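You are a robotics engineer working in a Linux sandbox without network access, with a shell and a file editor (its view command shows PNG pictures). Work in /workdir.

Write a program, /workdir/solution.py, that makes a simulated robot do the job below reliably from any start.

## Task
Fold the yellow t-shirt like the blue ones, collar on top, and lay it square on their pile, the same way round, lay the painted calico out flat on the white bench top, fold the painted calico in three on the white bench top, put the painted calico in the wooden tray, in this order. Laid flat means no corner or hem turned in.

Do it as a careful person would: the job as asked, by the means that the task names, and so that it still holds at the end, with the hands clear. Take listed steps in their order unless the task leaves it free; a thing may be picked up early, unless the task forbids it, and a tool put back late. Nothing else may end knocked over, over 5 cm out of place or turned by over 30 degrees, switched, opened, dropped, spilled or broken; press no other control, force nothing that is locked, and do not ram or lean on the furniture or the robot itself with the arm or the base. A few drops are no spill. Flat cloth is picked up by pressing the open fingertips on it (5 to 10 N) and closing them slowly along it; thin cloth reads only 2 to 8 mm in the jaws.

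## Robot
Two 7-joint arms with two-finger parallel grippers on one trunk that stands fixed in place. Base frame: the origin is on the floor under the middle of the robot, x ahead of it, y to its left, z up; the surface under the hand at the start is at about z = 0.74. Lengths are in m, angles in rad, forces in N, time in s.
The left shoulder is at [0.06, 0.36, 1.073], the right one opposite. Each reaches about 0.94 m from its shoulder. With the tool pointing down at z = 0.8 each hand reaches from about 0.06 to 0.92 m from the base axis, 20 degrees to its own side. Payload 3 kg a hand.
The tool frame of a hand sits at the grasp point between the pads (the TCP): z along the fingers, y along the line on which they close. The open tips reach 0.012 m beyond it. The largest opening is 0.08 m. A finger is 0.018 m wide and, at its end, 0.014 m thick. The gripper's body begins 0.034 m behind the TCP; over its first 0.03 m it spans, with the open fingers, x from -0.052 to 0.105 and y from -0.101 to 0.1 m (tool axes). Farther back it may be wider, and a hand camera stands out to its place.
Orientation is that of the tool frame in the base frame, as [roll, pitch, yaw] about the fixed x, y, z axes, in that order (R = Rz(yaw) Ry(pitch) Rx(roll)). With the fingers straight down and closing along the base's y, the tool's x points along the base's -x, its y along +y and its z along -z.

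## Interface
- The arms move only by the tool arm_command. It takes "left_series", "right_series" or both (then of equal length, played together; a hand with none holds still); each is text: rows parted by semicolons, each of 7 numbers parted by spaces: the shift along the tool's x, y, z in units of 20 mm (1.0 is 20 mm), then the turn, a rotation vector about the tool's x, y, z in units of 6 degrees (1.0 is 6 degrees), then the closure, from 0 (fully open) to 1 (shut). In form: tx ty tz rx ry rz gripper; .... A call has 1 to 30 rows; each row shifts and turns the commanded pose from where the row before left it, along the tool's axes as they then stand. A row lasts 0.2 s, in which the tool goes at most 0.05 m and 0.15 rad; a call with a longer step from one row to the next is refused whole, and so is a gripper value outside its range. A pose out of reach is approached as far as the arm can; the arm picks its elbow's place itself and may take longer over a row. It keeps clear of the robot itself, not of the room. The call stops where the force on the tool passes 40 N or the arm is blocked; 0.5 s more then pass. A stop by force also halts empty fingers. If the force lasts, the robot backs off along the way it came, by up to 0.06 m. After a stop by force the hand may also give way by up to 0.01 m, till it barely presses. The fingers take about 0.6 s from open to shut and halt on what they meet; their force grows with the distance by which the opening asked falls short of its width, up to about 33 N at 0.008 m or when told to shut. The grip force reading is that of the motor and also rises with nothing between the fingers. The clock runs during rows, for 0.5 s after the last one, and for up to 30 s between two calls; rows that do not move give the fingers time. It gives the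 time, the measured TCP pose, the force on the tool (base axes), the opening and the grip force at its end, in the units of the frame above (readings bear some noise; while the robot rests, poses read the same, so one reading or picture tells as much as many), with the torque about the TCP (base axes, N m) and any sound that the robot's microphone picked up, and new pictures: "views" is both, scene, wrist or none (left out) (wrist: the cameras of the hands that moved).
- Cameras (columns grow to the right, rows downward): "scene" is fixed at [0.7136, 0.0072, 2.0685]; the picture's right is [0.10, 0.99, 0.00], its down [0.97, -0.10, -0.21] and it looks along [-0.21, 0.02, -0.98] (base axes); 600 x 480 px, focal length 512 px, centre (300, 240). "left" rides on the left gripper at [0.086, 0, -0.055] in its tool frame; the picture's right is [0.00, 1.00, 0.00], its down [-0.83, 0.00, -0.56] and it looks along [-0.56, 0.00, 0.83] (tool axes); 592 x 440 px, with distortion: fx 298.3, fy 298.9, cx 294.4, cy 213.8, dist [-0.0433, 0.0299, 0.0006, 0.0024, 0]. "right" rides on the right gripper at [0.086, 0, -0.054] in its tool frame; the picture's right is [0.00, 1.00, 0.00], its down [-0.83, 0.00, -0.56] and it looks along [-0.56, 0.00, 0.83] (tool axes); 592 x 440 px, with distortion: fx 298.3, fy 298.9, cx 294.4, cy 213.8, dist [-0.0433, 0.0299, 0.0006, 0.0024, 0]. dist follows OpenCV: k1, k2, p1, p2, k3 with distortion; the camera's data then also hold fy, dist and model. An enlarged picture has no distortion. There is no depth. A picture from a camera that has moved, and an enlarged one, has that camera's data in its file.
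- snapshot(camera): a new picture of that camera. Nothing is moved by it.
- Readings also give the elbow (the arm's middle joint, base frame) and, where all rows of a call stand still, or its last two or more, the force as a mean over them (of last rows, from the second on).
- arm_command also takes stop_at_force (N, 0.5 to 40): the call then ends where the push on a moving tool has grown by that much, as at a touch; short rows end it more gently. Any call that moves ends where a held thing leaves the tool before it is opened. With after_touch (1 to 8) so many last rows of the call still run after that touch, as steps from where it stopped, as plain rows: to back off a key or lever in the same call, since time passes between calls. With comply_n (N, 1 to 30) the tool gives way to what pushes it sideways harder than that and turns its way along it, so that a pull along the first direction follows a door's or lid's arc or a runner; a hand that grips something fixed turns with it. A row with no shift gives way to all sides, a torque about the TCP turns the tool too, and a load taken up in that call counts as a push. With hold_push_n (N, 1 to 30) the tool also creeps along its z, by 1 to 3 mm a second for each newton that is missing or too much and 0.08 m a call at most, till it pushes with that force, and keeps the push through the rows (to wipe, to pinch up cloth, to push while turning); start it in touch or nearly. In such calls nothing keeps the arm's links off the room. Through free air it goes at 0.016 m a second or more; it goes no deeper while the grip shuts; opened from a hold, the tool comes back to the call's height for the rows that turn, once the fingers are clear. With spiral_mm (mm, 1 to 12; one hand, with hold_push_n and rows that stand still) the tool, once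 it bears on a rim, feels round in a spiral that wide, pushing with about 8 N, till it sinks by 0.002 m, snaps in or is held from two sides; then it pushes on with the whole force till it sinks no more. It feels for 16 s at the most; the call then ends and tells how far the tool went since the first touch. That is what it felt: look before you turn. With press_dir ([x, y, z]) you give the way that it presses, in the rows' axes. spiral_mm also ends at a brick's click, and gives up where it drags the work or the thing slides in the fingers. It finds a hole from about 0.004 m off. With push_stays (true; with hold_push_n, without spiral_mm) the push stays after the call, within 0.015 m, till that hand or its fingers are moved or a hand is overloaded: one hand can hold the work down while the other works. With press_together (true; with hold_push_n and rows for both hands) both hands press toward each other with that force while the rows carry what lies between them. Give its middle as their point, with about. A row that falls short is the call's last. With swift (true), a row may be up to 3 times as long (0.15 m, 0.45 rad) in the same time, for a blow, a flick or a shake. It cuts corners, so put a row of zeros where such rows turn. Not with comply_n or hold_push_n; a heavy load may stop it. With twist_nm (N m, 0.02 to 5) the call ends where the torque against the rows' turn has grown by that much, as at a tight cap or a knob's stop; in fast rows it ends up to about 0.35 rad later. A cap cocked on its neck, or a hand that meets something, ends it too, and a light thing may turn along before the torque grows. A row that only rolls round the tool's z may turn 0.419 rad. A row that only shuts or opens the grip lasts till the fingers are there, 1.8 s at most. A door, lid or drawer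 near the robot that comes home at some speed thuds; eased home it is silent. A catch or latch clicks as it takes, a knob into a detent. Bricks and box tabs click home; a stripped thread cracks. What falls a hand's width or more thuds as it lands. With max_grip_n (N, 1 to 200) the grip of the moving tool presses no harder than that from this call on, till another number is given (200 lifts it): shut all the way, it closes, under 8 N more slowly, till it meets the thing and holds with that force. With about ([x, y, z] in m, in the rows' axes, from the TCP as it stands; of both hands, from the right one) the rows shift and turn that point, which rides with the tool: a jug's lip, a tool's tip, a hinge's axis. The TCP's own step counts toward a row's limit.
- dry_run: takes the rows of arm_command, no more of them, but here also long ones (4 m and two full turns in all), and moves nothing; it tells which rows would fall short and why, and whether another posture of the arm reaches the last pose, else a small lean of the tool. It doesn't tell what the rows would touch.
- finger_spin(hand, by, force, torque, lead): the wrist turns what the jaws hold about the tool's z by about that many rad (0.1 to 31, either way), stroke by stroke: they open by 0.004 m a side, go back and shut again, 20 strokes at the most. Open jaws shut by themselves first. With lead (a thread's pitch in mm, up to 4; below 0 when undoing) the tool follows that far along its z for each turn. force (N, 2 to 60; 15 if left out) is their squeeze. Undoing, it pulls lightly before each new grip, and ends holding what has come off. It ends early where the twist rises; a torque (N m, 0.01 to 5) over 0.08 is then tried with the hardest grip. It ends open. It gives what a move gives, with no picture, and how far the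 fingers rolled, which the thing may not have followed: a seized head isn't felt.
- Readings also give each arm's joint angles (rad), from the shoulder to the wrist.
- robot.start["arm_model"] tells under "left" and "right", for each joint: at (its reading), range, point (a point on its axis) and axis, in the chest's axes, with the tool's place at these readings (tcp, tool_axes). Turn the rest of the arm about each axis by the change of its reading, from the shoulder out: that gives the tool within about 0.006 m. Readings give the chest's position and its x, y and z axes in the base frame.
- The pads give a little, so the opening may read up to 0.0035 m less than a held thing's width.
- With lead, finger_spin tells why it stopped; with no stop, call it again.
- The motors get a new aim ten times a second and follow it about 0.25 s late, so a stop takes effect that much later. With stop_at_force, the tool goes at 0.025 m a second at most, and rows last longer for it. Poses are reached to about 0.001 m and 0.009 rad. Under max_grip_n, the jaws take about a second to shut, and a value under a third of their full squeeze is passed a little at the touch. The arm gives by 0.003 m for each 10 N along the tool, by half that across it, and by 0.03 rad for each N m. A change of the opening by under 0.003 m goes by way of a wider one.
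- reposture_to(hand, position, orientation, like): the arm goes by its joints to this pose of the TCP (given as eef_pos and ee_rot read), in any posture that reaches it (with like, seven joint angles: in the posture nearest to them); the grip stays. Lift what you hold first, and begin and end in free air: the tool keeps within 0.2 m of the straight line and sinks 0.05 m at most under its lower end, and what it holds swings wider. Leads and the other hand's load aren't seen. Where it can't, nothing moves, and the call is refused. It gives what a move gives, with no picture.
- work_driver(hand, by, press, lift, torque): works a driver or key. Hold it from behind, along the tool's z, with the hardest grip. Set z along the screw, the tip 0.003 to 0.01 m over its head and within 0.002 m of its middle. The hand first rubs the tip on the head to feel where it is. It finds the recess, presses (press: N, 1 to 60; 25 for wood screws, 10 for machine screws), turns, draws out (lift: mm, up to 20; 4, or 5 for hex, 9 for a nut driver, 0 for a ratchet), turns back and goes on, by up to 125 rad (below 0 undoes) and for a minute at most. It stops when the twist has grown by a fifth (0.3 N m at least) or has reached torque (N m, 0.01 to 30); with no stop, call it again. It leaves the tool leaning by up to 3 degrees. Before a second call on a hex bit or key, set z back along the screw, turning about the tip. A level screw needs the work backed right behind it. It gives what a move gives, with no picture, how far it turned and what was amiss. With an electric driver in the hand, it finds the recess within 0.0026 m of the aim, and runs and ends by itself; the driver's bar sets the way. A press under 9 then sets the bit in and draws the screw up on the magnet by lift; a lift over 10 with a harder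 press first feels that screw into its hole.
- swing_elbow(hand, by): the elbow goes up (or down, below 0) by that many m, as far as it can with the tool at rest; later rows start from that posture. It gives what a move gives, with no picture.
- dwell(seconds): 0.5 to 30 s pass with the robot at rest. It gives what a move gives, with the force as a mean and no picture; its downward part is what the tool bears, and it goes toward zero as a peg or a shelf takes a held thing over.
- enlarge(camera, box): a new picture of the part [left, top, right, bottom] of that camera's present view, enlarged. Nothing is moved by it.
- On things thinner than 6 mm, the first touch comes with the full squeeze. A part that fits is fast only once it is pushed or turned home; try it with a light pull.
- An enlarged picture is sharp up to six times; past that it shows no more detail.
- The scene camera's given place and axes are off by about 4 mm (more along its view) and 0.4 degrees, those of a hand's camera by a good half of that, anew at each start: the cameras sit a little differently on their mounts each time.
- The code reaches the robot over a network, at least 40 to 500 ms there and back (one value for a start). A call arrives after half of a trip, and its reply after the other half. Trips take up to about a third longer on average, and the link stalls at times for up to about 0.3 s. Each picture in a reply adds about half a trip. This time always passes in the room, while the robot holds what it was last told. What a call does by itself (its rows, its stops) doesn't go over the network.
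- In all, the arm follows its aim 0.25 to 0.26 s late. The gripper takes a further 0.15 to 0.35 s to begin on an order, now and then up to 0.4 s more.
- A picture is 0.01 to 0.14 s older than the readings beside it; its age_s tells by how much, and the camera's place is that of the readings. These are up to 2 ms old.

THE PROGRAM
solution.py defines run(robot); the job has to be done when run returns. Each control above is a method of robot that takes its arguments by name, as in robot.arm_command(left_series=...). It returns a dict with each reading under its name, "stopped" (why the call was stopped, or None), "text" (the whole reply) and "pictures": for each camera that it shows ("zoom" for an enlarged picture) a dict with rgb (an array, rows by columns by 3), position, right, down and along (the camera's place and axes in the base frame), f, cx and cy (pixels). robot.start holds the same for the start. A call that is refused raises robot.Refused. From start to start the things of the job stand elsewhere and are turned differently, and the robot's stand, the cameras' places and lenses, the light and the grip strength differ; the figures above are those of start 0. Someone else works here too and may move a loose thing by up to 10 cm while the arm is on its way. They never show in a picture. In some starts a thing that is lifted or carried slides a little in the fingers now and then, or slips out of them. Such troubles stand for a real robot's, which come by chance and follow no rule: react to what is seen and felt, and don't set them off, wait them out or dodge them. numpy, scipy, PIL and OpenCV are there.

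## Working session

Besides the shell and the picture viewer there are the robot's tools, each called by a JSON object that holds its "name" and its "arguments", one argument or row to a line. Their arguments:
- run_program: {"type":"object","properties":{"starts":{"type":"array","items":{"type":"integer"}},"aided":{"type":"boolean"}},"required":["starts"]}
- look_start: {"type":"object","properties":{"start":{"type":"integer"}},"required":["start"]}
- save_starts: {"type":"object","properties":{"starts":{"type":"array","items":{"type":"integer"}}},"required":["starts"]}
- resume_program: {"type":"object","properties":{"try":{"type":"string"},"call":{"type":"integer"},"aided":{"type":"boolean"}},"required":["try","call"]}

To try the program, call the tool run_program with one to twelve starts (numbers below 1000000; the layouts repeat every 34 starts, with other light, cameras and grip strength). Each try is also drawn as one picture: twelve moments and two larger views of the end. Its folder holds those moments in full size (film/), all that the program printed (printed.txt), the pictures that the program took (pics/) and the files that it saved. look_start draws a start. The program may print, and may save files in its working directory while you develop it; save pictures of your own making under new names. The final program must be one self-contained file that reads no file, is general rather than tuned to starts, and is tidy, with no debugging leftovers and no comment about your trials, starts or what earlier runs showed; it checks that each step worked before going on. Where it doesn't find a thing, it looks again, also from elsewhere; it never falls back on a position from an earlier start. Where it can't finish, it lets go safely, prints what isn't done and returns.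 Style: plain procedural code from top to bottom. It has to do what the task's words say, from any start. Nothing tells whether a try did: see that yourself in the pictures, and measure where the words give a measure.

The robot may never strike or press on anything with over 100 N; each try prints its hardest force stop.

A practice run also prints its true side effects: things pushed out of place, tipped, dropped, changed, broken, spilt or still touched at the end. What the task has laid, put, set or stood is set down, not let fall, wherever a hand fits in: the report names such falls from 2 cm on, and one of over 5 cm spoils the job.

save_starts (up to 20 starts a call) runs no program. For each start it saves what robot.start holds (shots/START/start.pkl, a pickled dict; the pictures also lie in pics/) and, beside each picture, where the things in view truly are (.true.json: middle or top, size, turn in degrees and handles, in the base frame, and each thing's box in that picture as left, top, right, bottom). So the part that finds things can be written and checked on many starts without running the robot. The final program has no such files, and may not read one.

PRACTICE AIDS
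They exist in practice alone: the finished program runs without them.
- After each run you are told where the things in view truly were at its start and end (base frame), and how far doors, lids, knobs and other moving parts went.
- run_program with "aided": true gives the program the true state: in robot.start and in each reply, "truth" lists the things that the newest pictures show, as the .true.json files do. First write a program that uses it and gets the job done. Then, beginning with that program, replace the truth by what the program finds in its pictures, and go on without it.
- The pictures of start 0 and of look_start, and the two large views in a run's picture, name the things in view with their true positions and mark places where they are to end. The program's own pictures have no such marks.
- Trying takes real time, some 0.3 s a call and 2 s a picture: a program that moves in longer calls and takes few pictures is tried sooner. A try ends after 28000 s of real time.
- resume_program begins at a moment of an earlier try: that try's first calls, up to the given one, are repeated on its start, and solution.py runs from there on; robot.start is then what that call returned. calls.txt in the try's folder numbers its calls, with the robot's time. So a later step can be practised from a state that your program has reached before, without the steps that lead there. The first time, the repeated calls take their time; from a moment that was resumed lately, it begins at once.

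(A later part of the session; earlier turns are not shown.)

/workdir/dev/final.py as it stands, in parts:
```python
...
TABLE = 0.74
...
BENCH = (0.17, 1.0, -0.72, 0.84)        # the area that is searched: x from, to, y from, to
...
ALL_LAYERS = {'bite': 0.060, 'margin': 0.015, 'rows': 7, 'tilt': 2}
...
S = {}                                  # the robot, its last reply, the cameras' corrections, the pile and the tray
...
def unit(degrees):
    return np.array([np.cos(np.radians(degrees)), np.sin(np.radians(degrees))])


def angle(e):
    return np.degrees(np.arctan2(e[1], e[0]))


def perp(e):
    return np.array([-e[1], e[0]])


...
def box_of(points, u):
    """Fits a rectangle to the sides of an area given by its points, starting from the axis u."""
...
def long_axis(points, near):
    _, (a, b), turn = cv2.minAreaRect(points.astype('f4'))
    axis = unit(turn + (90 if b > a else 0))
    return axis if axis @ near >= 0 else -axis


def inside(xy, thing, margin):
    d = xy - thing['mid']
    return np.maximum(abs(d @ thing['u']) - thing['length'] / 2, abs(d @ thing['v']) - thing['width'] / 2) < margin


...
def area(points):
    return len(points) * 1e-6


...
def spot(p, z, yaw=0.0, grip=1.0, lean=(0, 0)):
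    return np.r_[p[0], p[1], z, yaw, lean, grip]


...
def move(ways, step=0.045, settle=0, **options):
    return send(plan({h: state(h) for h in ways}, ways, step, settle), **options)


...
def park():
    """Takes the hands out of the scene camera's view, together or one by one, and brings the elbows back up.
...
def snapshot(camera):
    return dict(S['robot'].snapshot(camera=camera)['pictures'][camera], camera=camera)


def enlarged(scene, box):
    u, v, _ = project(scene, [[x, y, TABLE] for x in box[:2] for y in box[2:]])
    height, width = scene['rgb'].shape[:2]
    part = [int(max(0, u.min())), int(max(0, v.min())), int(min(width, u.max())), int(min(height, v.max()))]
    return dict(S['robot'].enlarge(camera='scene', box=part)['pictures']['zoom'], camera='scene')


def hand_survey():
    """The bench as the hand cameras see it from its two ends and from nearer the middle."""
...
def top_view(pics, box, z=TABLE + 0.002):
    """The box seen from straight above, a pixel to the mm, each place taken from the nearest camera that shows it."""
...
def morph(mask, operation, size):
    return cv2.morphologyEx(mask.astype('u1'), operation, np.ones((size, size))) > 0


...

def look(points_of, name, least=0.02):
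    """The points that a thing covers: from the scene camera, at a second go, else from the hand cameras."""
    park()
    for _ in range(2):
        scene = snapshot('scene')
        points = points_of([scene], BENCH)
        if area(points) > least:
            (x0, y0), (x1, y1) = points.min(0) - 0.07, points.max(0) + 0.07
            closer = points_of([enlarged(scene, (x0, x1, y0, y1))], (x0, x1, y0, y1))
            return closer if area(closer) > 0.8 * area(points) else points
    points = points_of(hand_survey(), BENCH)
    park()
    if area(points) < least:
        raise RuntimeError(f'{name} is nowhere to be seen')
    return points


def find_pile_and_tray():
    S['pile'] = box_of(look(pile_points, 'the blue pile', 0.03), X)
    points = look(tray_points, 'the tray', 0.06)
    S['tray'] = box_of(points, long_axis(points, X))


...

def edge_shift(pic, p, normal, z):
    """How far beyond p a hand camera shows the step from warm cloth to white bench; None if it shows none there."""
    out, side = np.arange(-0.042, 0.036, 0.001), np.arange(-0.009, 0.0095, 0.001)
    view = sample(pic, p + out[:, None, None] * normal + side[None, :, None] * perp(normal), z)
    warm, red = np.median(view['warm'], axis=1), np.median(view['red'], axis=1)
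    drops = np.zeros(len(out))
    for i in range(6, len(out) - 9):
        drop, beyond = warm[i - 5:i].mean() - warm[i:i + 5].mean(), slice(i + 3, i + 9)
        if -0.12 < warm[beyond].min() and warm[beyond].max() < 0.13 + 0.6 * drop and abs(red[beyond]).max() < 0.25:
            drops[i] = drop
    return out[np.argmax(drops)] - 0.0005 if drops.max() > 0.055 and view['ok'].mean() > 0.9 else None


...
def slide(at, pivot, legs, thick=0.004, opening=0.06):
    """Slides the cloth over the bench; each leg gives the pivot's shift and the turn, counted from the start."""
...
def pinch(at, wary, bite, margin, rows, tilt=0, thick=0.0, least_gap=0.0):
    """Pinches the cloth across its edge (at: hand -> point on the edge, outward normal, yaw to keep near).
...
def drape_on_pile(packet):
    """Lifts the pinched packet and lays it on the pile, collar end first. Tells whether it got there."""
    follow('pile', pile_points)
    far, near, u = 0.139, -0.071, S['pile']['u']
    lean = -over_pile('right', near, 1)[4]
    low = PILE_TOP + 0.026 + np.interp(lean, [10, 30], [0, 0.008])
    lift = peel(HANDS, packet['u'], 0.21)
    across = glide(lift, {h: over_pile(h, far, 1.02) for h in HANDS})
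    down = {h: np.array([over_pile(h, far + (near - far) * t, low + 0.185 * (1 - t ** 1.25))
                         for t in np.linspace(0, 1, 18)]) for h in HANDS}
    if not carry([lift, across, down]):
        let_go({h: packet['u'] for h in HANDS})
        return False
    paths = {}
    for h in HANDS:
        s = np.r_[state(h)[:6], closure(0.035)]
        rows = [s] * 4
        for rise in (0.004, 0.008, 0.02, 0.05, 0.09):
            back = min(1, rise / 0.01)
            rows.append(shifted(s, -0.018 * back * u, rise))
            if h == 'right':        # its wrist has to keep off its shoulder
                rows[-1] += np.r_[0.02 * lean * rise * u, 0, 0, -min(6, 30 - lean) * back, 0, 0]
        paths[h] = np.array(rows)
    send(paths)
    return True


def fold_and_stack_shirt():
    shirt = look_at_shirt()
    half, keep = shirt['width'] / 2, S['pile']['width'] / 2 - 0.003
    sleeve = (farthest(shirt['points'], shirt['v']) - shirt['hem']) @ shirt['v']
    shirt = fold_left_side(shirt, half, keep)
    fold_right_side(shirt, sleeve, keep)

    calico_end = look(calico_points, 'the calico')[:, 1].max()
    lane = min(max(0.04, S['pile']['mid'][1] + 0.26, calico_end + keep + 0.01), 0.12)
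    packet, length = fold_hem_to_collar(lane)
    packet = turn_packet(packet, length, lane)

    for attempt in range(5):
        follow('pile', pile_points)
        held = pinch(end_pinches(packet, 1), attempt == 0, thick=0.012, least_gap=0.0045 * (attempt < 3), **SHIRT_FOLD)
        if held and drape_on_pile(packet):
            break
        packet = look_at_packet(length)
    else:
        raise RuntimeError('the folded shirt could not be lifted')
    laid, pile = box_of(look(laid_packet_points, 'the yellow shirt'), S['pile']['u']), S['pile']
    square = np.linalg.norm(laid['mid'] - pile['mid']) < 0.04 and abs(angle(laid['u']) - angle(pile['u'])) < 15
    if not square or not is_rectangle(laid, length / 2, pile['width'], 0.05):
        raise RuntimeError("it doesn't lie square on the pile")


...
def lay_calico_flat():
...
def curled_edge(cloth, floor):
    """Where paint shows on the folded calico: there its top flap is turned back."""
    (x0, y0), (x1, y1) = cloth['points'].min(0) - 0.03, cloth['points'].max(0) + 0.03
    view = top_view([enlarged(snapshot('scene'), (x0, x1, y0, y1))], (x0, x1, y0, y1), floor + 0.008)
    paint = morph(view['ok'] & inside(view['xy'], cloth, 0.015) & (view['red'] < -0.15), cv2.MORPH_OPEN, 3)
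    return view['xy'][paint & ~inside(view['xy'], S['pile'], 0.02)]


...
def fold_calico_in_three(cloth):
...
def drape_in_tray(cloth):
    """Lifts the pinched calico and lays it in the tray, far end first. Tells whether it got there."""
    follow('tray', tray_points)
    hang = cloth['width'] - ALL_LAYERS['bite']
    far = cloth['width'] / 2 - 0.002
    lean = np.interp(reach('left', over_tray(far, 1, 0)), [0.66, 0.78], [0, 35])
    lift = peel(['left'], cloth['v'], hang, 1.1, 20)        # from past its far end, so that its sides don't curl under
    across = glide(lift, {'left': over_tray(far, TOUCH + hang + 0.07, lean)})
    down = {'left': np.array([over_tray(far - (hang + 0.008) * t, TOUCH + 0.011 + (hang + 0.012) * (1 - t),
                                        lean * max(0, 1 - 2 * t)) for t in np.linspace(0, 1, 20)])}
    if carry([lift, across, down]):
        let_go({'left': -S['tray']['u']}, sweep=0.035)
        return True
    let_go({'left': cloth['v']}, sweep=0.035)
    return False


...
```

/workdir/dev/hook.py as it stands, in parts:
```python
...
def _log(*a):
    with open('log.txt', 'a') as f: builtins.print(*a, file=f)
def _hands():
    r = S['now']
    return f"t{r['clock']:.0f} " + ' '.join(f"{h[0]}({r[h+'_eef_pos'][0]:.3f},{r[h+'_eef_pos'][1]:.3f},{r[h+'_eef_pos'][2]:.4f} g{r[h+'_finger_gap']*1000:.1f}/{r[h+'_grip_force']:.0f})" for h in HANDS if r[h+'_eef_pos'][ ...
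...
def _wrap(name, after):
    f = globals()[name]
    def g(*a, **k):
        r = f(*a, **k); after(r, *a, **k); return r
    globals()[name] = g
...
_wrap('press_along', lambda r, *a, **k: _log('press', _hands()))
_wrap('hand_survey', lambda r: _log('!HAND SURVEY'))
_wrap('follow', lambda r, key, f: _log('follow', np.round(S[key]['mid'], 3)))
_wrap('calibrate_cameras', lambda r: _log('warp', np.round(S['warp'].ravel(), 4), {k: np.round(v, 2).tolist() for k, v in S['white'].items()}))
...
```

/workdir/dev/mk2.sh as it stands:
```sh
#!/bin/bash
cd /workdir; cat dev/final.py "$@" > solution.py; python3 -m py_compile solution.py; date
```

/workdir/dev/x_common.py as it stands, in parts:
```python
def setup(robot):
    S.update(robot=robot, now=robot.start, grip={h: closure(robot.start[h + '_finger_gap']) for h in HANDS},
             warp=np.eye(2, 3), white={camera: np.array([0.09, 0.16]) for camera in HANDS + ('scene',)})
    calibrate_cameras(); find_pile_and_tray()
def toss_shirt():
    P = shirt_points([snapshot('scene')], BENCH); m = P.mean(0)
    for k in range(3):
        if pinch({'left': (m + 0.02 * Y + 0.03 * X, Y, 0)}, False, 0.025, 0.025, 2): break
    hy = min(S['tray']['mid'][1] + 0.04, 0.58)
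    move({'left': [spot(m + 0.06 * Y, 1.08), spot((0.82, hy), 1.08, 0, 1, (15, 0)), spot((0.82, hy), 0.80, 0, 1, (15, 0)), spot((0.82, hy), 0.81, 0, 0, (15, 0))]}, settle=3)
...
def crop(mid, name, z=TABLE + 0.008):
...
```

View /tmp/a.png

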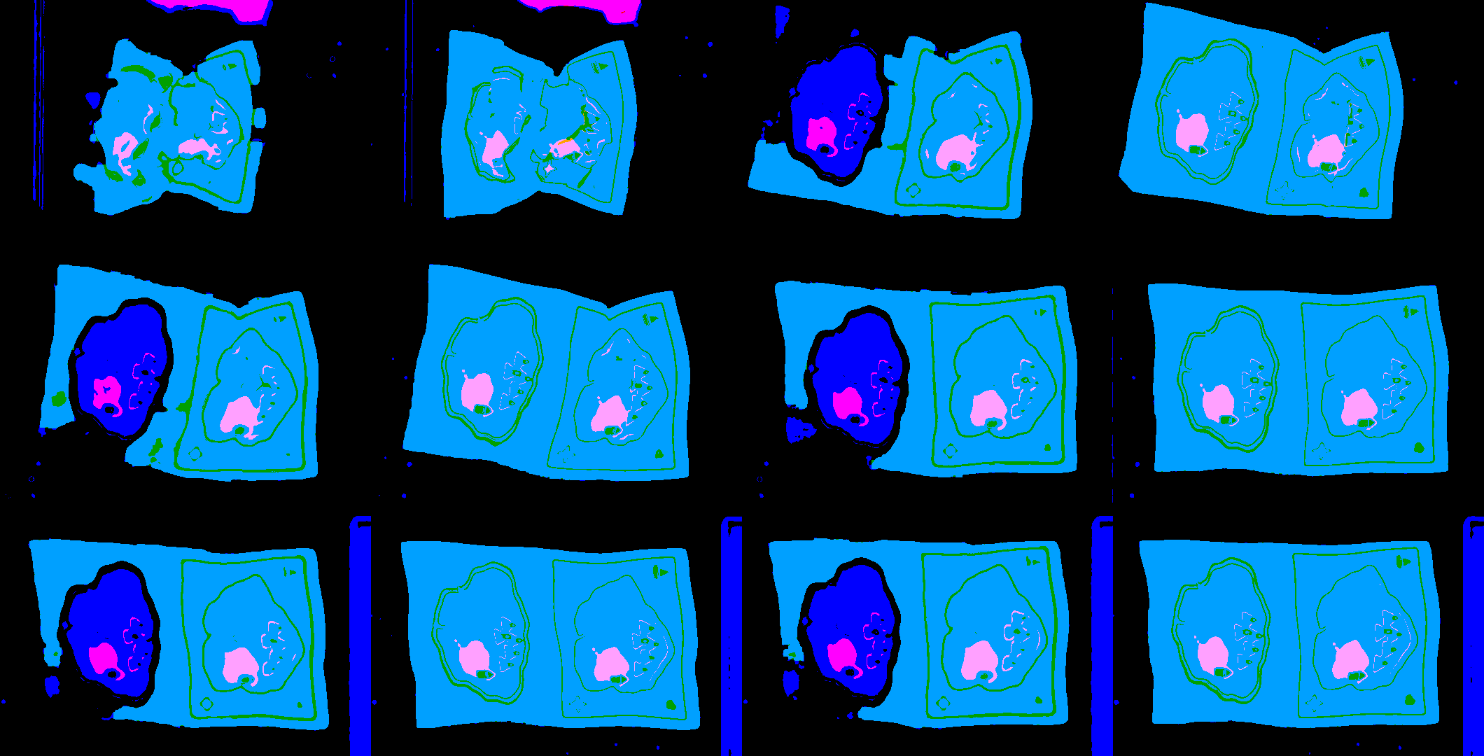

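```bash
cd /workdir && python3 - <<'EOF'
s=open('dev/final.py').read()
old=s[s.index("def look(points_of"):s.index("def edge_shift")]
new='''def around(points, margin):
    (x0, y0), (x1, y1) = points.min(0) - margin, points.max(0) + margin
    return x0, x1, y0, y1


def look(points_of, name, least=0.02):
    """The points that a thing covers: from the scene camera, at a second go, else from the hand cameras."""
    park()
    for _ in range(2):
        scene = snapshot('scene')
        points = points_of([scene], BENCH)
        if area(points) > least:
            for _ in range(2):
                box = around(points, 0.07)
                closer = points_of([enlarged(scene, box)], box)
                if area(closer) < 1.2 * area(points):
                    return closer if area(closer) > 0.8 * area(points) else points
                points = closer
            return points
    points = points_of(hand_survey(), BENCH)
    park()
    if area(points) < least:
        raise RuntimeError(f'{name} is nowhere to be seen')
    return points


def look_down_on(points_of, name):
    """A thing on the pile's place, from the right hand's camera: the parked arm may hide it from the scene camera."""
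    points = look(points_of, name)
    move({'right': [spot(points.mean(0) - 0.05 * X, 1.08, 0, 0, (-30, 0))]}, settle=2)
    closer = points_of([snapshot('right')], around(points, 0.09))
    park()
    return box_of(closer if area(closer) > 0.85 * area(points) else points, X)


def look_at_tray():
    points = look(tray_points, 'the tray', 0.06)
    return box_of(points, long_axis(points, X))


def follow(key, points_of, least):
    """Takes over the new place of the pile or the tray if a picture shows the whole of it a little way off."""
    old, points = S[key], points_of([snapshot('scene')], BENCH)
    if area(points) > 0.8 * area(old['points']):
        new = box_of(points, old['u'])
        same_size = max(abs(new[k] - old[k]) for k in ('length', 'width')) < least
        if same_size and least < np.linalg.norm(new['mid'] - old['mid']) < 0.13:
            S[key] = new


'''
s=s.replace(old,new)
s=s.replace("""    follow('pile', pile_points)
    far, near""","""    follow('pile', pile_points, 0.022)
    far, near""")
s=s.replace("""        follow('pile', pile_points)
        held =""","""        S['pile'] = look_down_on(pile_points, 'the blue pile')
        held =""")
s=s.replace("follow('tray', tray_points)","follow('tray', tray_points, 0.011)")
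s=s.replace("laid, pile = box_of(look(laid_packet_points, 'the yellow shirt'), S['pile']['u']), S['pile']","laid, pile = look_down_on(laid_packet_points, 'the yellow shirt'), S['pile']")
s=s.replace("""        points = look(tray_points, 'the tray', 0.06)
        tray = S['tray'] = box_of(points, S['tray']['u'])
""","""        tray = S['tray'] = look_at_tray()
""")
s=s.replace("        find_pile_and_tray()\n","        S['pile'], S['tray'] = look_down_on(pile_points, 'the blue pile'), look_at_tray()\n")
old=s[s.index("    (x0, y0), (x1, y1) = cloth['points'].min(0) - 0.03"):s.index("    paint = morph(")]
s=s.replace(old,"""    box = around(cloth['points'], 0.03)
    view = top_view([enlarged(snapshot('scene'), box)], box, floor + 0.008)
""")
open('dev/final.py','w').write(s)
h=open('dev/hook.py').read()
h=h.replace("lambda r, key, f: _log('follow'","lambda r, key, f, l: _log('follow'")
h=h.replace("_wrap('hand_survey'","_wrap('look_down_on', lambda b, f, n: _log('look', f.__name__[:-7], f\"({b['mid'][0]:.3f},{b['mid'][1]:.3f}) a{angle(b['u']):.1f} L{b['length']:.3f}/{np.ptp(b['points'] @ b['u']):.3f} W{b['width']:.3f}/{np.ptp(b['points'] @ b['v']):.3f} A{area(b['points']):.4f} close\"))\n_wrap('hand_survey'")
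open('dev/hook.py','w').write(h)
c=open('dev/x_common.py').read().replace("find_pile_and_tray()","S['pile'], S['tray'] = look_down_on(pile_points, 'the blue pile'), look_at_tray()")
open('dev/x_common.py','w').write(c)
EOF
cat > dev/x8.py <<'EOF'

def run(robot):
    setup(robot); toss_shirt()
    cloth = fold_calico_in_three(lay_calico_flat())
    tray = S['tray']
    k = int(robot.start['left_eef_pos'][0] * 1e4) % 3
    skew = (-9, -13, 11)[k]; _log('variant', skew)
    end = cloth['mid'] + cloth['width'] / 2 * cloth['v']
    pinch({'left': (end, cloth['v'], -90)}, False, thick=0.003, **ALL_LAYERS)
    u = unit(angle(tray['u']) + skew)
    S['tray'] = dict(tray, u=u, v=perp(u), mid=tray['mid'] - 0.085 * tray['u'] + 0.085 * u)
    globals()['follow'] = lambda *a: None
    drape_in_tray(cloth)
    S['tray'] = tray
    for i in range(3):
        stowed = box_of(look(stowed_calico_points, 'the calico', 0.015), tray['u'])
        crop(tray['mid'], f'laid{i}')
        curled_edge(tray, TABLE + 0.005)
        _log('inside', [round(inside(stowed['points'], tray, -m).mean(), 3) for m in (0, .01, .015, .02)])
        turn = angle(tray['u']) - angle(stowed['u'])
        if i == 2 or abs(turn) < 3 and abs((tray['mid'] - stowed['mid']) @ tray['v']) < 0.008: break
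        slide({'left': (stowed['mid'], 0)}, stowed['mid'], [(tray['mid'] - stowed['mid'], turn)], 0.009)
    _log('end', _hands(), round(_time.time() - _t0))
EOF
bash dev/mk2.sh dev/hook.py dev/x_common.py dev/x8.py
```

```text
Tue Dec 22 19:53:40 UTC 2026
```

{"name": "run_program", "arguments": {
  "starts": [5138,5118,5157,5191,5183,5159,5145,2040,2047,2063,2071,2046]
}}

```text
start 5138: the program ran to its end; ended at 220 s after 87 calls; force stops 0; side effects: none; picture: runs/042_start5138/film.png
truly, at the start (base frame, m): yellow t-shirt middle [0.512, 0.134, 0.742]; painted calico middle [0.712, -0.326, 0.741]; white bench top top [0.597, 0.1, 0.74], turned -90.0 degrees; calico tray top [0.467, 0.525, 0.745], turned 0.0 degrees; folded blue t-shirt middle [0.404, -0.272, 0.771], turned -86.0 degrees; folded blue t-shirt middle [0.404, -0.267, 0.75], turned -89.0 degrees; wooden tray middle [0.467, 0.525, 0.752], turned 0.0 degrees
truly, at the end (base frame, m): yellow t-shirt middle [0.821, 0.553, 0.77]; painted calico middle [0.466, 0.521, 0.75]; white bench top top [0.597, 0.1, 0.74], turned -90.0 degrees; calico tray top [0.467, 0.525, 0.745], turned 0.0 degrees

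start 5118: the program ran to its end; ended at 240 s after 88 calls; force stops 0; side effects: none; picture: runs/042_start5118/film.png
truly, at the start (base frame, m): yellow t-shirt middle [0.458, 0.136, 0.742]; painted calico middle [0.694, -0.327, 0.741]; white bench top top [0.547, 0.1, 0.74], turned -90.0 degrees; folded blue t-shirt middle [0.357, -0.261, 0.771], turned -88.0 degrees; folded blue t-shirt middle [0.356, -0.258, 0.75], turned -91.0 degrees; wooden tray middle [0.417, 0.525, 0.752], turned 0.0 degrees
truly, at the end (base frame, m): yellow t-shirt middle [0.819, 0.554, 0.768]; painted calico middle [0.415, 0.521, 0.752]; white bench top top [0.547, 0.1, 0.74], turned -90.0 degrees; calico tray top [0.417, 0.525, 0.745], turned 0.0 degrees

start 5157: the program ran to its end; ended at 234 s after 88 calls; force stops 0; side effects: none; picture: runs/042_start5157/film.png
truly, at the start (base frame, m): yellow t-shirt middle [0.478, 0.07, 0.742]; painted calico middle [0.657, -0.379, 0.741]; white bench top top [0.547, 0.05, 0.74], turned -90.0 degrees; calico tray top [0.474, 0.455, 0.745], turned -177.0 degrees; folded blue t-shirt middle [0.355, -0.3, 0.771], turned -85.0 degrees; folded blue t-shirt middle [0.356, -0.294, 0.75], turned -87.0 degrees; wooden tray middle [0.474, 0.455, 0.752], turned -177.0 degrees
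truly, at the end (base frame, m): yellow t-shirt middle [0.818, 0.473, 0.769]; painted calico middle [0.469, 0.452, 0.751]; white bench top top [0.547, 0.05, 0.74], turned -90.0 degrees; calico tray top [0.474, 0.455, 0.745], turned -177.0 degrees

start 5191: the program ran to its end; ended at 209 s after 88 calls; force stops 0; side effects: none; picture: runs/042_start5191/film.png
truly, at the start (base frame, m): yellow t-shirt middle [0.478, 0.07, 0.742]; painted calico middle [0.657, -0.379, 0.741]; white bench top top [0.547, 0.05, 0.74], turned -90.0 degrees; calico tray top [0.474, 0.455, 0.745], turned -177.0 degrees; folded blue t-shirt middle [0.355, -0.3, 0.771], turned -85.0 degrees; folded blue t-shirt middle [0.356, -0.294, 0.75], turned -87.0 degrees; wooden tray middle [0.474, 0.455, 0.752], turned -177.0 degrees
truly, at the end (base frame, m): yellow t-shirt middle [0.828, 0.502, 0.77]; painted calico middle [0.473, 0.449, 0.75]; white bench top top [0.547, 0.05, 0.74], turned -90.0 degrees; calico tray top [0.474, 0.455, 0.745], turned -177.0 degrees

start 5183: the program ran to its end; ended at 207 s after 98 calls; force stops 0; side effects: none; picture: runs/042_start5183/film.png
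truly, at the start (base frame, m): yellow t-shirt middle [0.578, 0.17, 0.742]; painted calico middle [0.762, -0.272, 0.741]; white bench top top [0.647, 0.15, 0.74], turned -90.0 degrees; calico tray top [0.691, 0.604, 0.745], turned -1.0 degrees; folded blue t-shirt middle [0.455, -0.213, 0.771], turned -89.0 degrees; folded blue t-shirt middle [0.453, -0.21, 0.75], turned -91.0 degrees; wooden tray middle [0.691, 0.604, 0.752], turned -1.0 degrees
truly, at the end (base frame, m): yellow t-shirt middle [0.816, 0.576, 0.776]; painted calico middle [0.628, 0.588, 0.756]; white bench top top [0.647, 0.15, 0.74], turned -90.0 degrees; calico tray top [0.691, 0.604, 0.745], turned -1.0 degrees

start 5159: the program ran to its end; ended at 195 s after 93 calls; force stops 0; side effects: none; picture: runs/042_start5159/film.png
truly, at the start (base frame, m): yellow t-shirt middle [0.561, 0.028, 0.742]; painted calico middle [0.722, -0.416, 0.751]; white bench top top [0.647, 0.0, 0.74], turned -90.0 degrees; calico tray top [0.517, 0.425, 0.745], turned 0.0 degrees; folded blue t-shirt middle [0.448, -0.338, 0.771], turned -90.0 degrees; folded blue t-shirt middle [0.447, -0.336, 0.75], turned -93.0 degrees; wooden tray middle [0.517, 0.425, 0.752], turned 0.0 degrees
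truly, at the end (base frame, m): yellow t-shirt middle [0.833, 0.476, 0.768]; painted calico middle [0.515, 0.425, 0.75]; white bench top top [0.647, 0.0, 0.74], turned -90.0 degrees; calico tray top [0.517, 0.425, 0.745], turned 0.0 degrees

start 5145: the program ran to its end; ended at 210 s after 87 calls; force stops 0; side effects: none; picture: runs/042_start5145/film.png
truly, at the start (base frame, m): yellow t-shirt middle [0.566, 0.044, 0.742]; painted calico middle [0.754, -0.382, 0.741]; white bench top top [0.647, 0.0, 0.74], turned -90.0 degrees; calico tray top [0.517, 0.425, 0.745], turned 0.0 degrees; folded blue t-shirt middle [0.449, -0.383, 0.771], turned -90.0 degrees; folded blue t-shirt middle [0.448, -0.381, 0.75], turned -93.0 degrees; wooden tray middle [0.517, 0.425, 0.752], turned 0.0 degrees
truly, at the end (base frame, m): yellow t-shirt middle [0.826, 0.47, 0.767]; painted calico middle [0.513, 0.422, 0.75]; white bench top top [0.647, 0.0, 0.74], turned -90.0 degrees; calico tray top [0.517, 0.425, 0.745], turned 0.0 degrees

start 2040: the program ran to its end; ended at 222 s after 89 calls; force stops 0; side effects: none; picture: runs/042_start2040/film.png
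truly, at the start (base frame, m): yellow t-shirt middle [0.478, 0.02, 0.742]; painted calico middle [0.676, -0.444, 0.741]; white bench top top [0.547, 0.0, 0.74], turned -90.0 degrees; calico tray top [0.384, 0.477, 0.745], turned -3.0 degrees; folded blue t-shirt middle [0.354, -0.372, 0.771], turned -93.0 degrees; folded blue t-shirt middle [0.353, -0.371, 0.75], turned -95.0 degrees
truly, at the end (base frame, m): yellow t-shirt middle [0.826, 0.509, 0.769]; painted calico middle [0.38, 0.476, 0.75]; white bench top top [0.547, 0.0, 0.74], turned -90.0 degrees; calico tray top [0.384, 0.477, 0.745], turned -3.0 degrees

start 2047: the program ran to its end; ended at 261 s after 105 calls; force stops 0; side effects: none; picture: runs/042_start2047/film.png
truly, at the start (base frame, m): yellow t-shirt middle [0.578, 0.24, 0.742]; painted calico middle [0.752, -0.198, 0.741]; white bench top top [0.647, 0.2, 0.74], turned -90.0 degrees; calico tray top [0.517, 0.625, 0.745], turned 0.0 degrees; folded blue t-shirt middle [0.451, -0.166, 0.771], turned -91.0 degrees; wooden tray middle [0.517, 0.625, 0.752], turned 0.0 degrees
truly, at the end (base frame, m): yellow t-shirt middle [0.827, 0.573, 0.768]; painted calico middle [0.514, 0.622, 0.75]; white bench top top [0.647, 0.2, 0.74], turned -90.0 degrees; calico tray top [0.517, 0.625, 0.745], turned 0.0 degrees

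start 2063: the program ran to its end; ended at 211 s after 88 calls; force stops 0; side effects: none; picture: runs/042_start2063/film.png
truly, at the start (base frame, m): yellow t-shirt middle [0.478, 0.07, 0.742]; painted calico middle [0.657, -0.379, 0.741]; white bench top top [0.547, 0.05, 0.74], turned -90.0 degrees; calico tray top [0.474, 0.455, 0.745], turned -177.0 degrees; folded blue t-shirt middle [0.355, -0.3, 0.771], turned -85.0 degrees; folded blue t-shirt middle [0.356, -0.294, 0.75], turned -87.0 degrees; wooden tray middle [0.474, 0.455, 0.752], turned -177.0 degrees
truly, at the end (base frame, m): yellow t-shirt middle [0.82, 0.482, 0.771]; painted calico middle [0.472, 0.448, 0.75]; white bench top top [0.547, 0.05, 0.74], turned -90.0 degrees; calico tray top [0.474, 0.455, 0.745], turned -177.0 degrees

start 2071: the program crashed; ended at 244 s after 97 calls; force stops 0; side effects: painted calico is still touched; picture: runs/042_start2071/film.png
truly, at the start (base frame, m): yellow t-shirt middle [0.578, 0.07, 0.742]; painted calico middle [0.78, -0.37, 0.741]; white bench top top [0.647, 0.05, 0.74], turned -90.0 degrees; calico tray top [0.542, 0.486, 0.745], turned 14.0 degrees; folded blue t-shirt middle [0.45, -0.356, 0.771], turned -89.0 degrees; folded blue t-shirt middle [0.448, -0.352, 0.75], turned -91.0 degrees; wooden tray middle [0.542, 0.486, 0.752], turned 14.0 degrees
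truly, at the end (base frame, m): yellow t-shirt middle [0.823, 0.515, 0.77]; painted calico middle [0.799, -0.163, 0.741]; white bench top top [0.647, 0.05, 0.74], turned -90.0 degrees; calico tray top [0.542, 0.486, 0.745], turned 14.0 degrees
Traceback (most recent call last):
  File "solution.py", line 1119, in run
    cloth = fold_calico_in_three(lay_calico_flat())
                                 ~~~~~~~~~~~~~~~^^
  File "solution.py", line 894, in lay_calico_flat
    raise RuntimeError("it doesn't come to lie flat")
RuntimeError: it doesn't come to lie flat

start 2046: the program ran to its end; ended at 202 s after 88 calls; force stops 0; side effects: none; picture: runs/042_start2046/film.png
truly, at the start (base frame, m): yellow t-shirt middle [0.478, 0.12, 0.742]; painted calico middle [0.686, -0.32, 0.741]; white bench top top [0.547, 0.1, 0.74], turned -90.0 degrees; calico tray top [0.425, 0.549, 0.745], turned -165.0 degrees; folded blue t-shirt middle [0.353, -0.278, 0.771], turned -92.0 degrees; folded blue t-shirt middle [0.352, -0.277, 0.75], turned -95.0 degrees
truly, at the end (base frame, m): yellow t-shirt middle [0.823, 0.587, 0.768]; painted calico middle [0.422, 0.538, 0.75]; white bench top top [0.547, 0.1, 0.74], turned -90.0 degrees; calico tray top [0.425, 0.549, 0.745], turned -165.0 degrees
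```

```bash
cd /workdir; for s in 5138 5118 5157 5191 5183 5159 5145 2040 2047 2063 2071 2046; do echo "== $s"; grep -E 'look pile|variant|stowed|inside|^!' runs/042_start$s/log.txt | cut -c1-130; done; grep -vE 'REPOS' runs/042_start2071/log.txt | cut -c1-150
```

```text
== 5138
look pile (0.416,-0.267) a14.7 L0.182/0.211 W0.180/0.208 A0.0323
look pile (0.416,-0.267) a14.7 L0.182/0.211 W0.180/0.208 A0.0323 close
variant -13
look stowed_calico (0.472,0.510) a-10.2 L0.262/0.266 W0.148/0.152 A0.0368
inside [np.float64(1.0), np.float64(1.0), np.float64(0.995), np.float64(0.98)]
look stowed_calico (0.469,0.522) a-2.0 L0.259/0.263 W0.149/0.153 A0.0370
inside [np.float64(1.0), np.float64(1.0), np.float64(1.0), np.float64(1.0)]
== 5118
look pile (0.374,-0.257) a3.8 L0.176/0.215 W0.165/0.184 A0.0299
look pile (0.374,-0.257) a3.8 L0.176/0.215 W0.165/0.184 A0.0299 close
variant 11
look stowed_calico (0.408,0.535) a11.8 L0.259/0.270 W0.133/0.144 A0.0342
inside [np.float64(0.996), np.float64(0.98), np.float64(0.969), np.float64(0.954)]
look stowed_calico (0.418,0.520) a1.7 L0.259/0.266 W0.134/0.142 A0.0347
inside [np.float64(1.0), np.float64(1.0), np.float64(1.0), np.float64(1.0)]
== 5157
look pile (0.349,-0.301) a4.8 L0.222/0.224 W0.177/0.178 A0.0379
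look pile (0.349,-0.301) a4.8 L0.222/0.224 W0.177/0.178 A0.0379 close
variant -9
look stowed_calico (0.472,0.417) a-17.9 L0.262/0.268 W0.130/0.137 A0.0335
!CURL 16.1
inside [np.float64(0.944), np.float64(0.907), np.float64(0.885), np.float64(0.86)]
look stowed_calico (0.471,0.448) a1.1 L0.261/0.264 W0.134/0.142 A0.0345
!CURL 15.4
inside [np.float64(1.0), np.float64(1.0), np.float64(1.0), np.float64(1.0)]
== 5191
look pile (0.351,-0.299) a4.4 L0.223/0.225 W0.180/0.182 A0.0389
look pile (0.351,-0.299) a4.4 L0.223/0.225 W0.180/0.182 A0.0389 close
variant -9
look stowed_calico (0.484,0.444) a-4.4 L0.259/0.262 W0.142/0.151 A0.0361
inside [np.float64(1.0), np.float64(1.0), np.float64(0.996), np.float64(0.981)]
look stowed_calico (0.477,0.453) a1.3 L0.257/0.260 W0.144/0.151 A0.0363
inside [np.float64(1.0), np.float64(1.0), np.float64(1.0), np.float64(1.0)]
== 5183
look pile (0.446,-0.209) a0.2 L0.218/0.221 W0.179/0.181 A0.0383
look pile (0.446,-0.209) a0.2 L0.218/0.221 W0.179/0.181 A0.0383 close
variant -9
look stowed_calico (0.733,0.586) a-4.1 L0.349/0.369 W0.141/0.195 A0.0489
!CURL 5.8
inside [np.float64(0.862), np.float64(0.815), np.float64(0.785), np.float64(0.755)]
!SEND stopped in row 3 (left hand): the force on the tool changed by as much as was asked; the c t182 l(0.735,0.586,0.7731 g57.8/3
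look stowed_calico (0.717,0.592) a-3.7 L0.383/0.393 W0.137/0.182 A0.0496
!CURL 9.2
inside [np.float64(0.872), np.float64(0.831), np.float64(0.801), np.float64(0.765)]
look stowed_calico (0.715,0.590) a-0.8 L0.386/0.393 W0.137/0.181 A0.0507
!CURL 7.8
inside [np.float64(0.874), np.float64(0.835), np.float64(0.801), np.float64(0.761)]
== 5159
look pile (0.448,-0.337) a-1.1 L0.209/0.212 W0.175/0.177 A0.0362
look pile (0.448,-0.337) a-1.1 L0.209/0.212 W0.175/0.177 A0.0362 close
variant -13
look stowed_calico (0.525,0.402) a-13.2 L0.267/0.275 W0.144/0.153 A0.0334
!CURL 16.9
inside [np.float64(1.0), np.float64(0.996), np.float64(0.977), np.float64(0.954)]
look stowed_calico (0.522,0.423) a-2.3 L0.264/0.271 W0.149/0.152 A0.0356
!CURL 17.6
inside [np.float64(1.0), np.float64(1.0), np.float64(1.0), np.float64(1.0)]
== 5145
look pile (0.446,-0.379) a-0.5 L0.208/0.209 W0.179/0.181 A0.0367
look pile (0.446,-0.379) a-0.5 L0.208/0.209 W0.179/0.181 A0.0367 close
variant 11
look stowed_calico (0.503,0.445) a9.2 L0.258/0.265 W0.146/0.149 A0.0361
inside [np.float64(0.999), np.float64(0.978), np.float64(0.96), np.float64(0.939)]
look stowed_calico (0.513,0.427) a1.9 L0.258/0.265 W0.144/0.148 A0.0363
inside [np.float64(1.0), np.float64(1.0), np.float64(1.0), np.float64(1.0)]
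== 2040
look pile (0.354,-0.366) a-3.2 L0.217/0.220 W0.177/0.180 A0.0376
look pile (0.354,-0.366) a-3.2 L0.217/0.220 W0.177/0.180 A0.0376 close
variant 11
look stowed_calico (0.384,0.487) a7.0 L0.255/0.261 W0.144/0.148 A0.0357
inside [np.float64(1.0), np.float64(0.987), np.float64(0.974), np.float64(0.956)]
look stowed_calico (0.386,0.476) a-1.3 L0.254/0.260 W0.144/0.150 A0.0360
inside [np.float64(1.0), np.float64(1.0), np.float64(1.0), np.float64(1.0)]
== 2047
look pile (0.449,-0.161) a-1.7 L0.207/0.208 W0.180/0.181 A0.0364
look pile (0.449,-0.161) a-1.7 L0.207/0.208 W0.180/0.181 A0.0364 close
variant -13
look stowed_calico (0.516,0.608) a-10.3 L0.262/0.277 W0.136/0.143 A0.0342
inside [np.float64(1.0), np.float64(1.0), np.float64(0.997), np.float64(0.984)]
look stowed_calico (0.516,0.624) a-3.8 L0.262/0.271 W0.138/0.146 A0.0355
inside [np.float64(1.0), np.float64(1.0), np.float64(1.0), np.float64(1.0)]
look stowed_calico (0.515,0.629) a-0.2 L0.260/0.270 W0.137/0.146 A0.0356
inside [np.float64(1.0), np.float64(1.0), np.float64(1.0), np.float64(1.0)]
== 2063
look pile (0.354,-0.302) a4.7 L0.210/0.212 W0.178/0.180 A0.0368
look pile (0.354,-0.302) a4.7 L0.210/0.212 W0.178/0.180 A0.0368 close
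variant -13
look stowed_calico (0.487,0.438) a-8.1 L0.267/0.273 W0.134/0.142 A0.0344
inside [np.float64(1.0), np.float64(0.999), np.float64(0.991), np.float64(0.98)]
look stowed_calico (0.479,0.451) a1.4 L0.266/0.270 W0.136/0.141 A0.0355
inside [np.float64(1.0), np.float64(1.0), np.float64(1.0), np.float64(1.0)]
== 2071
look pile (0.451,-0.354) a0.6 L0.210/0.212 W0.178/0.179 A0.0367
look pile (0.451,-0.354) a0.6 L0.210/0.212 W0.178/0.179 A0.0367 close
== 2046
look pile (0.351,-0.276) a-2.8 L0.206/0.208 W0.180/0.181 A0.0363
look pile (0.351,-0.276) a-2.8 L0.206/0.208 W0.180/0.181 A0.0363 close
variant -13
look stowed_calico (0.439,0.524) a-0.2 L0.262/0.268 W0.130/0.135 A0.0326
inside [np.float64(1.0), np.float64(0.995), np.float64(0.988), np.float64(0.972)]
look stowed_calico (0.430,0.542) a11.7 L0.259/0.268 W0.134/0.142 A0.0348
inside [np.float64(1.0), np.float64(1.0), np.float64(1.0), np.float64(1.0)]
warp [ 1.0006  0.0013  0.0054 -0.0013  1.0006  0.0029] {'left': [0.12, 0.15], 'right': [0.07, 0.17], 'scene': [0.11, 0.16]}
look pile (0.451,-0.354) a0.6 L0.210/0.212 W0.178/0.179 A0.0367
look pile (0.451,-0.354) a0.6 L0.210/0.212 W0.178/0.179 A0.0367 close
look tray (0.543,0.483) a14.0 L0.349/0.349 W0.208/0.209 A0.0727
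edge l None
pinch t33 l(0.601,0.090,0.7547 g6.9/3)
look calico (0.783,-0.368) a82.1 L0.415/0.430 W0.266/0.281 A0.1118
press t58 r(0.767,-0.003,0.7538 g60.1/0)
look calico (0.801,-0.163) a88.4 L0.417/0.430 W0.265/0.281 A0.1121
press t77 r(0.766,-0.004,0.7539 g59.8/0)
look calico (0.801,-0.163) a88.2 L0.416/0.430 W0.265/0.280 A0.1118
press t93 r(0.767,-0.005,0.7538 g59.8/0)
look calico (0.801,-0.164) a88.4 L0.416/0.429 W0.265/0.279 A0.1117
press t109 r(0.766,-0.004,0.7537 g59.7/0)
look calico (0.801,-0.164) a88.4 L0.416/0.428 W0.265/0.280 A0.1116
press t127 r(0.766,-0.004,0.7540 g59.9/0)
look calico (0.801,-0.163) a88.5 L0.416/0.429 W0.265/0.280 A0.1118
press t143 r(0.766,-0.003,0.7538 g59.9/0)
look calico (0.801,-0.163) a88.6 L0.417/0.429 W0.265/0.280 A0.1118
press t159 r(0.766,-0.003,0.7540 g59.9/0)
look calico (0.801,-0.163) a88.5 L0.416/0.429 W0.265/0.280 A0.1119
press t177 r(0.766,-0.003,0.7539 g59.9/0)
look calico (0.801,-0.163) a88.5 L0.416/0.430 W0.265/0.279 A0.1119
press t194 r(0.765,-0.004,0.7539 g60.1/0)
look calico (0.801,-0.162) a88.4 L0.416/0.430 W0.265/0.279 A0.1119
press t210 r(0.766,-0.004,0.7541 g60.1/0)
look calico (0.801,-0.162) a88.4 L0.416/0.430 W0.265/0.280 A0.1118
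press t228 r(0.766,-0.004,0.7541 g59.8/0)
look calico (0.801,-0.163) a88.5 L0.416/0.430 W0.265/0.280 A0.1118
press t244 r(0.766,-0.004,0.7541 g60.2/0)
```

View /workdir/runs/042_start2071/film.png

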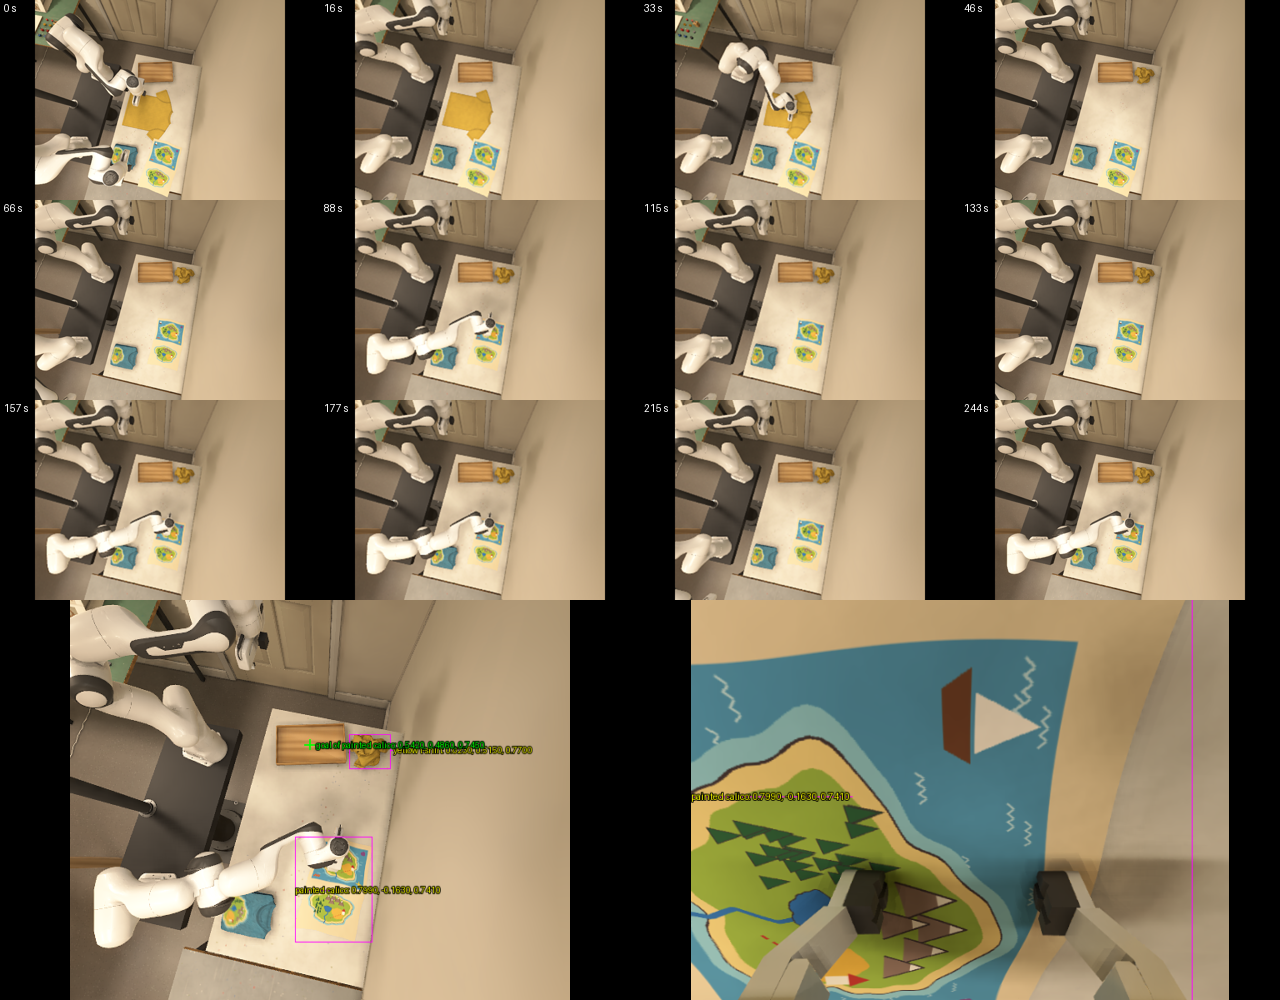

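```bash
cd /workdir && ls runs/042_start5138/pics | grep png | head -12; grep -n . runs/042_start5138/q.txt | head -8 | cut -c1-200; python3 - <<'EOF'
import cv2,glob,numpy as np
ims=[cv2.imread(sorted(glob.glob(f'runs/042_start{s}/pics/*_right.png'))[2]) for s in (5138,5157,2047,2040)]
cv2.imwrite('/tmp/a.png',np.vstack([np.hstack(ims[:2]),np.hstack(ims[2:])]))
EOF
```

```text
000_left.png
000_right.png
000_scene.png
002_left.png
003_right.png
008_scene.png
009_zoom.png
010_scene.png
011_zoom.png
013_right.png
016_scene.png
017_zoom.png
1:t2 l(0.450,0.221,1.0800 g80.1/0) r(0.450,-0.220,1.0802 g79.9/0) l[0.22,-0.42,0.11,2.48,0.05,1.08,0.3] r[0.2,-0.42,0.14,2.48,0.06,1.08,0.29]
2:t7  l[-0.11,-0.68,-0.33,2.2,-0.2,1.59,-0.38] r[-0.13,-0.68,-0.32,2.2,-0.19,1.59,-0.39]
3:t16 r(0.360,-0.262,1.0802 g79.9/0) l[-0.59,-0.63,-0.01,2.21,-0.01,1.57,-0.6] r[-0.35,-0.45,0.53,2.4,0.26,1.67,0.03]
4:t20  l[-0.59,-0.63,-0.01,2.21,-0.01,1.57,-0.6] r[-0.62,-0.62,0.0,2.2,0.01,1.57,-0.61]
5:t27 l(0.535,0.153,0.8036 g49.7/0) l[-0.01,0.45,0.38,2.31,-0.39,0.44,0.69] r[-0.62,-0.63,0.0,2.2,0.0,1.57,-0.61]
6:t30 l(0.536,0.154,0.7574 g49.7/0) l[0.04,0.57,0.3,2.27,-0.45,0.37,0.72] r[-0.62,-0.63,0.0,2.2,0.0,1.57,-0.61]
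7:t42 l(0.536,0.154,0.7546 g4.1/7) l[0.06,0.57,0.29,2.27,-0.46,0.35,0.74] r[-0.62,-0.63,0.0,2.2,0.0,1.57,-0.61]
8:t49 l(0.820,0.562,0.8051 g79.5/0) l[-0.4,1.0,0.17,1.31,-0.12,0.6,-0.23] r[-0.62,-0.62,0.0,2.2,0.0,1.57,-0.61]
```

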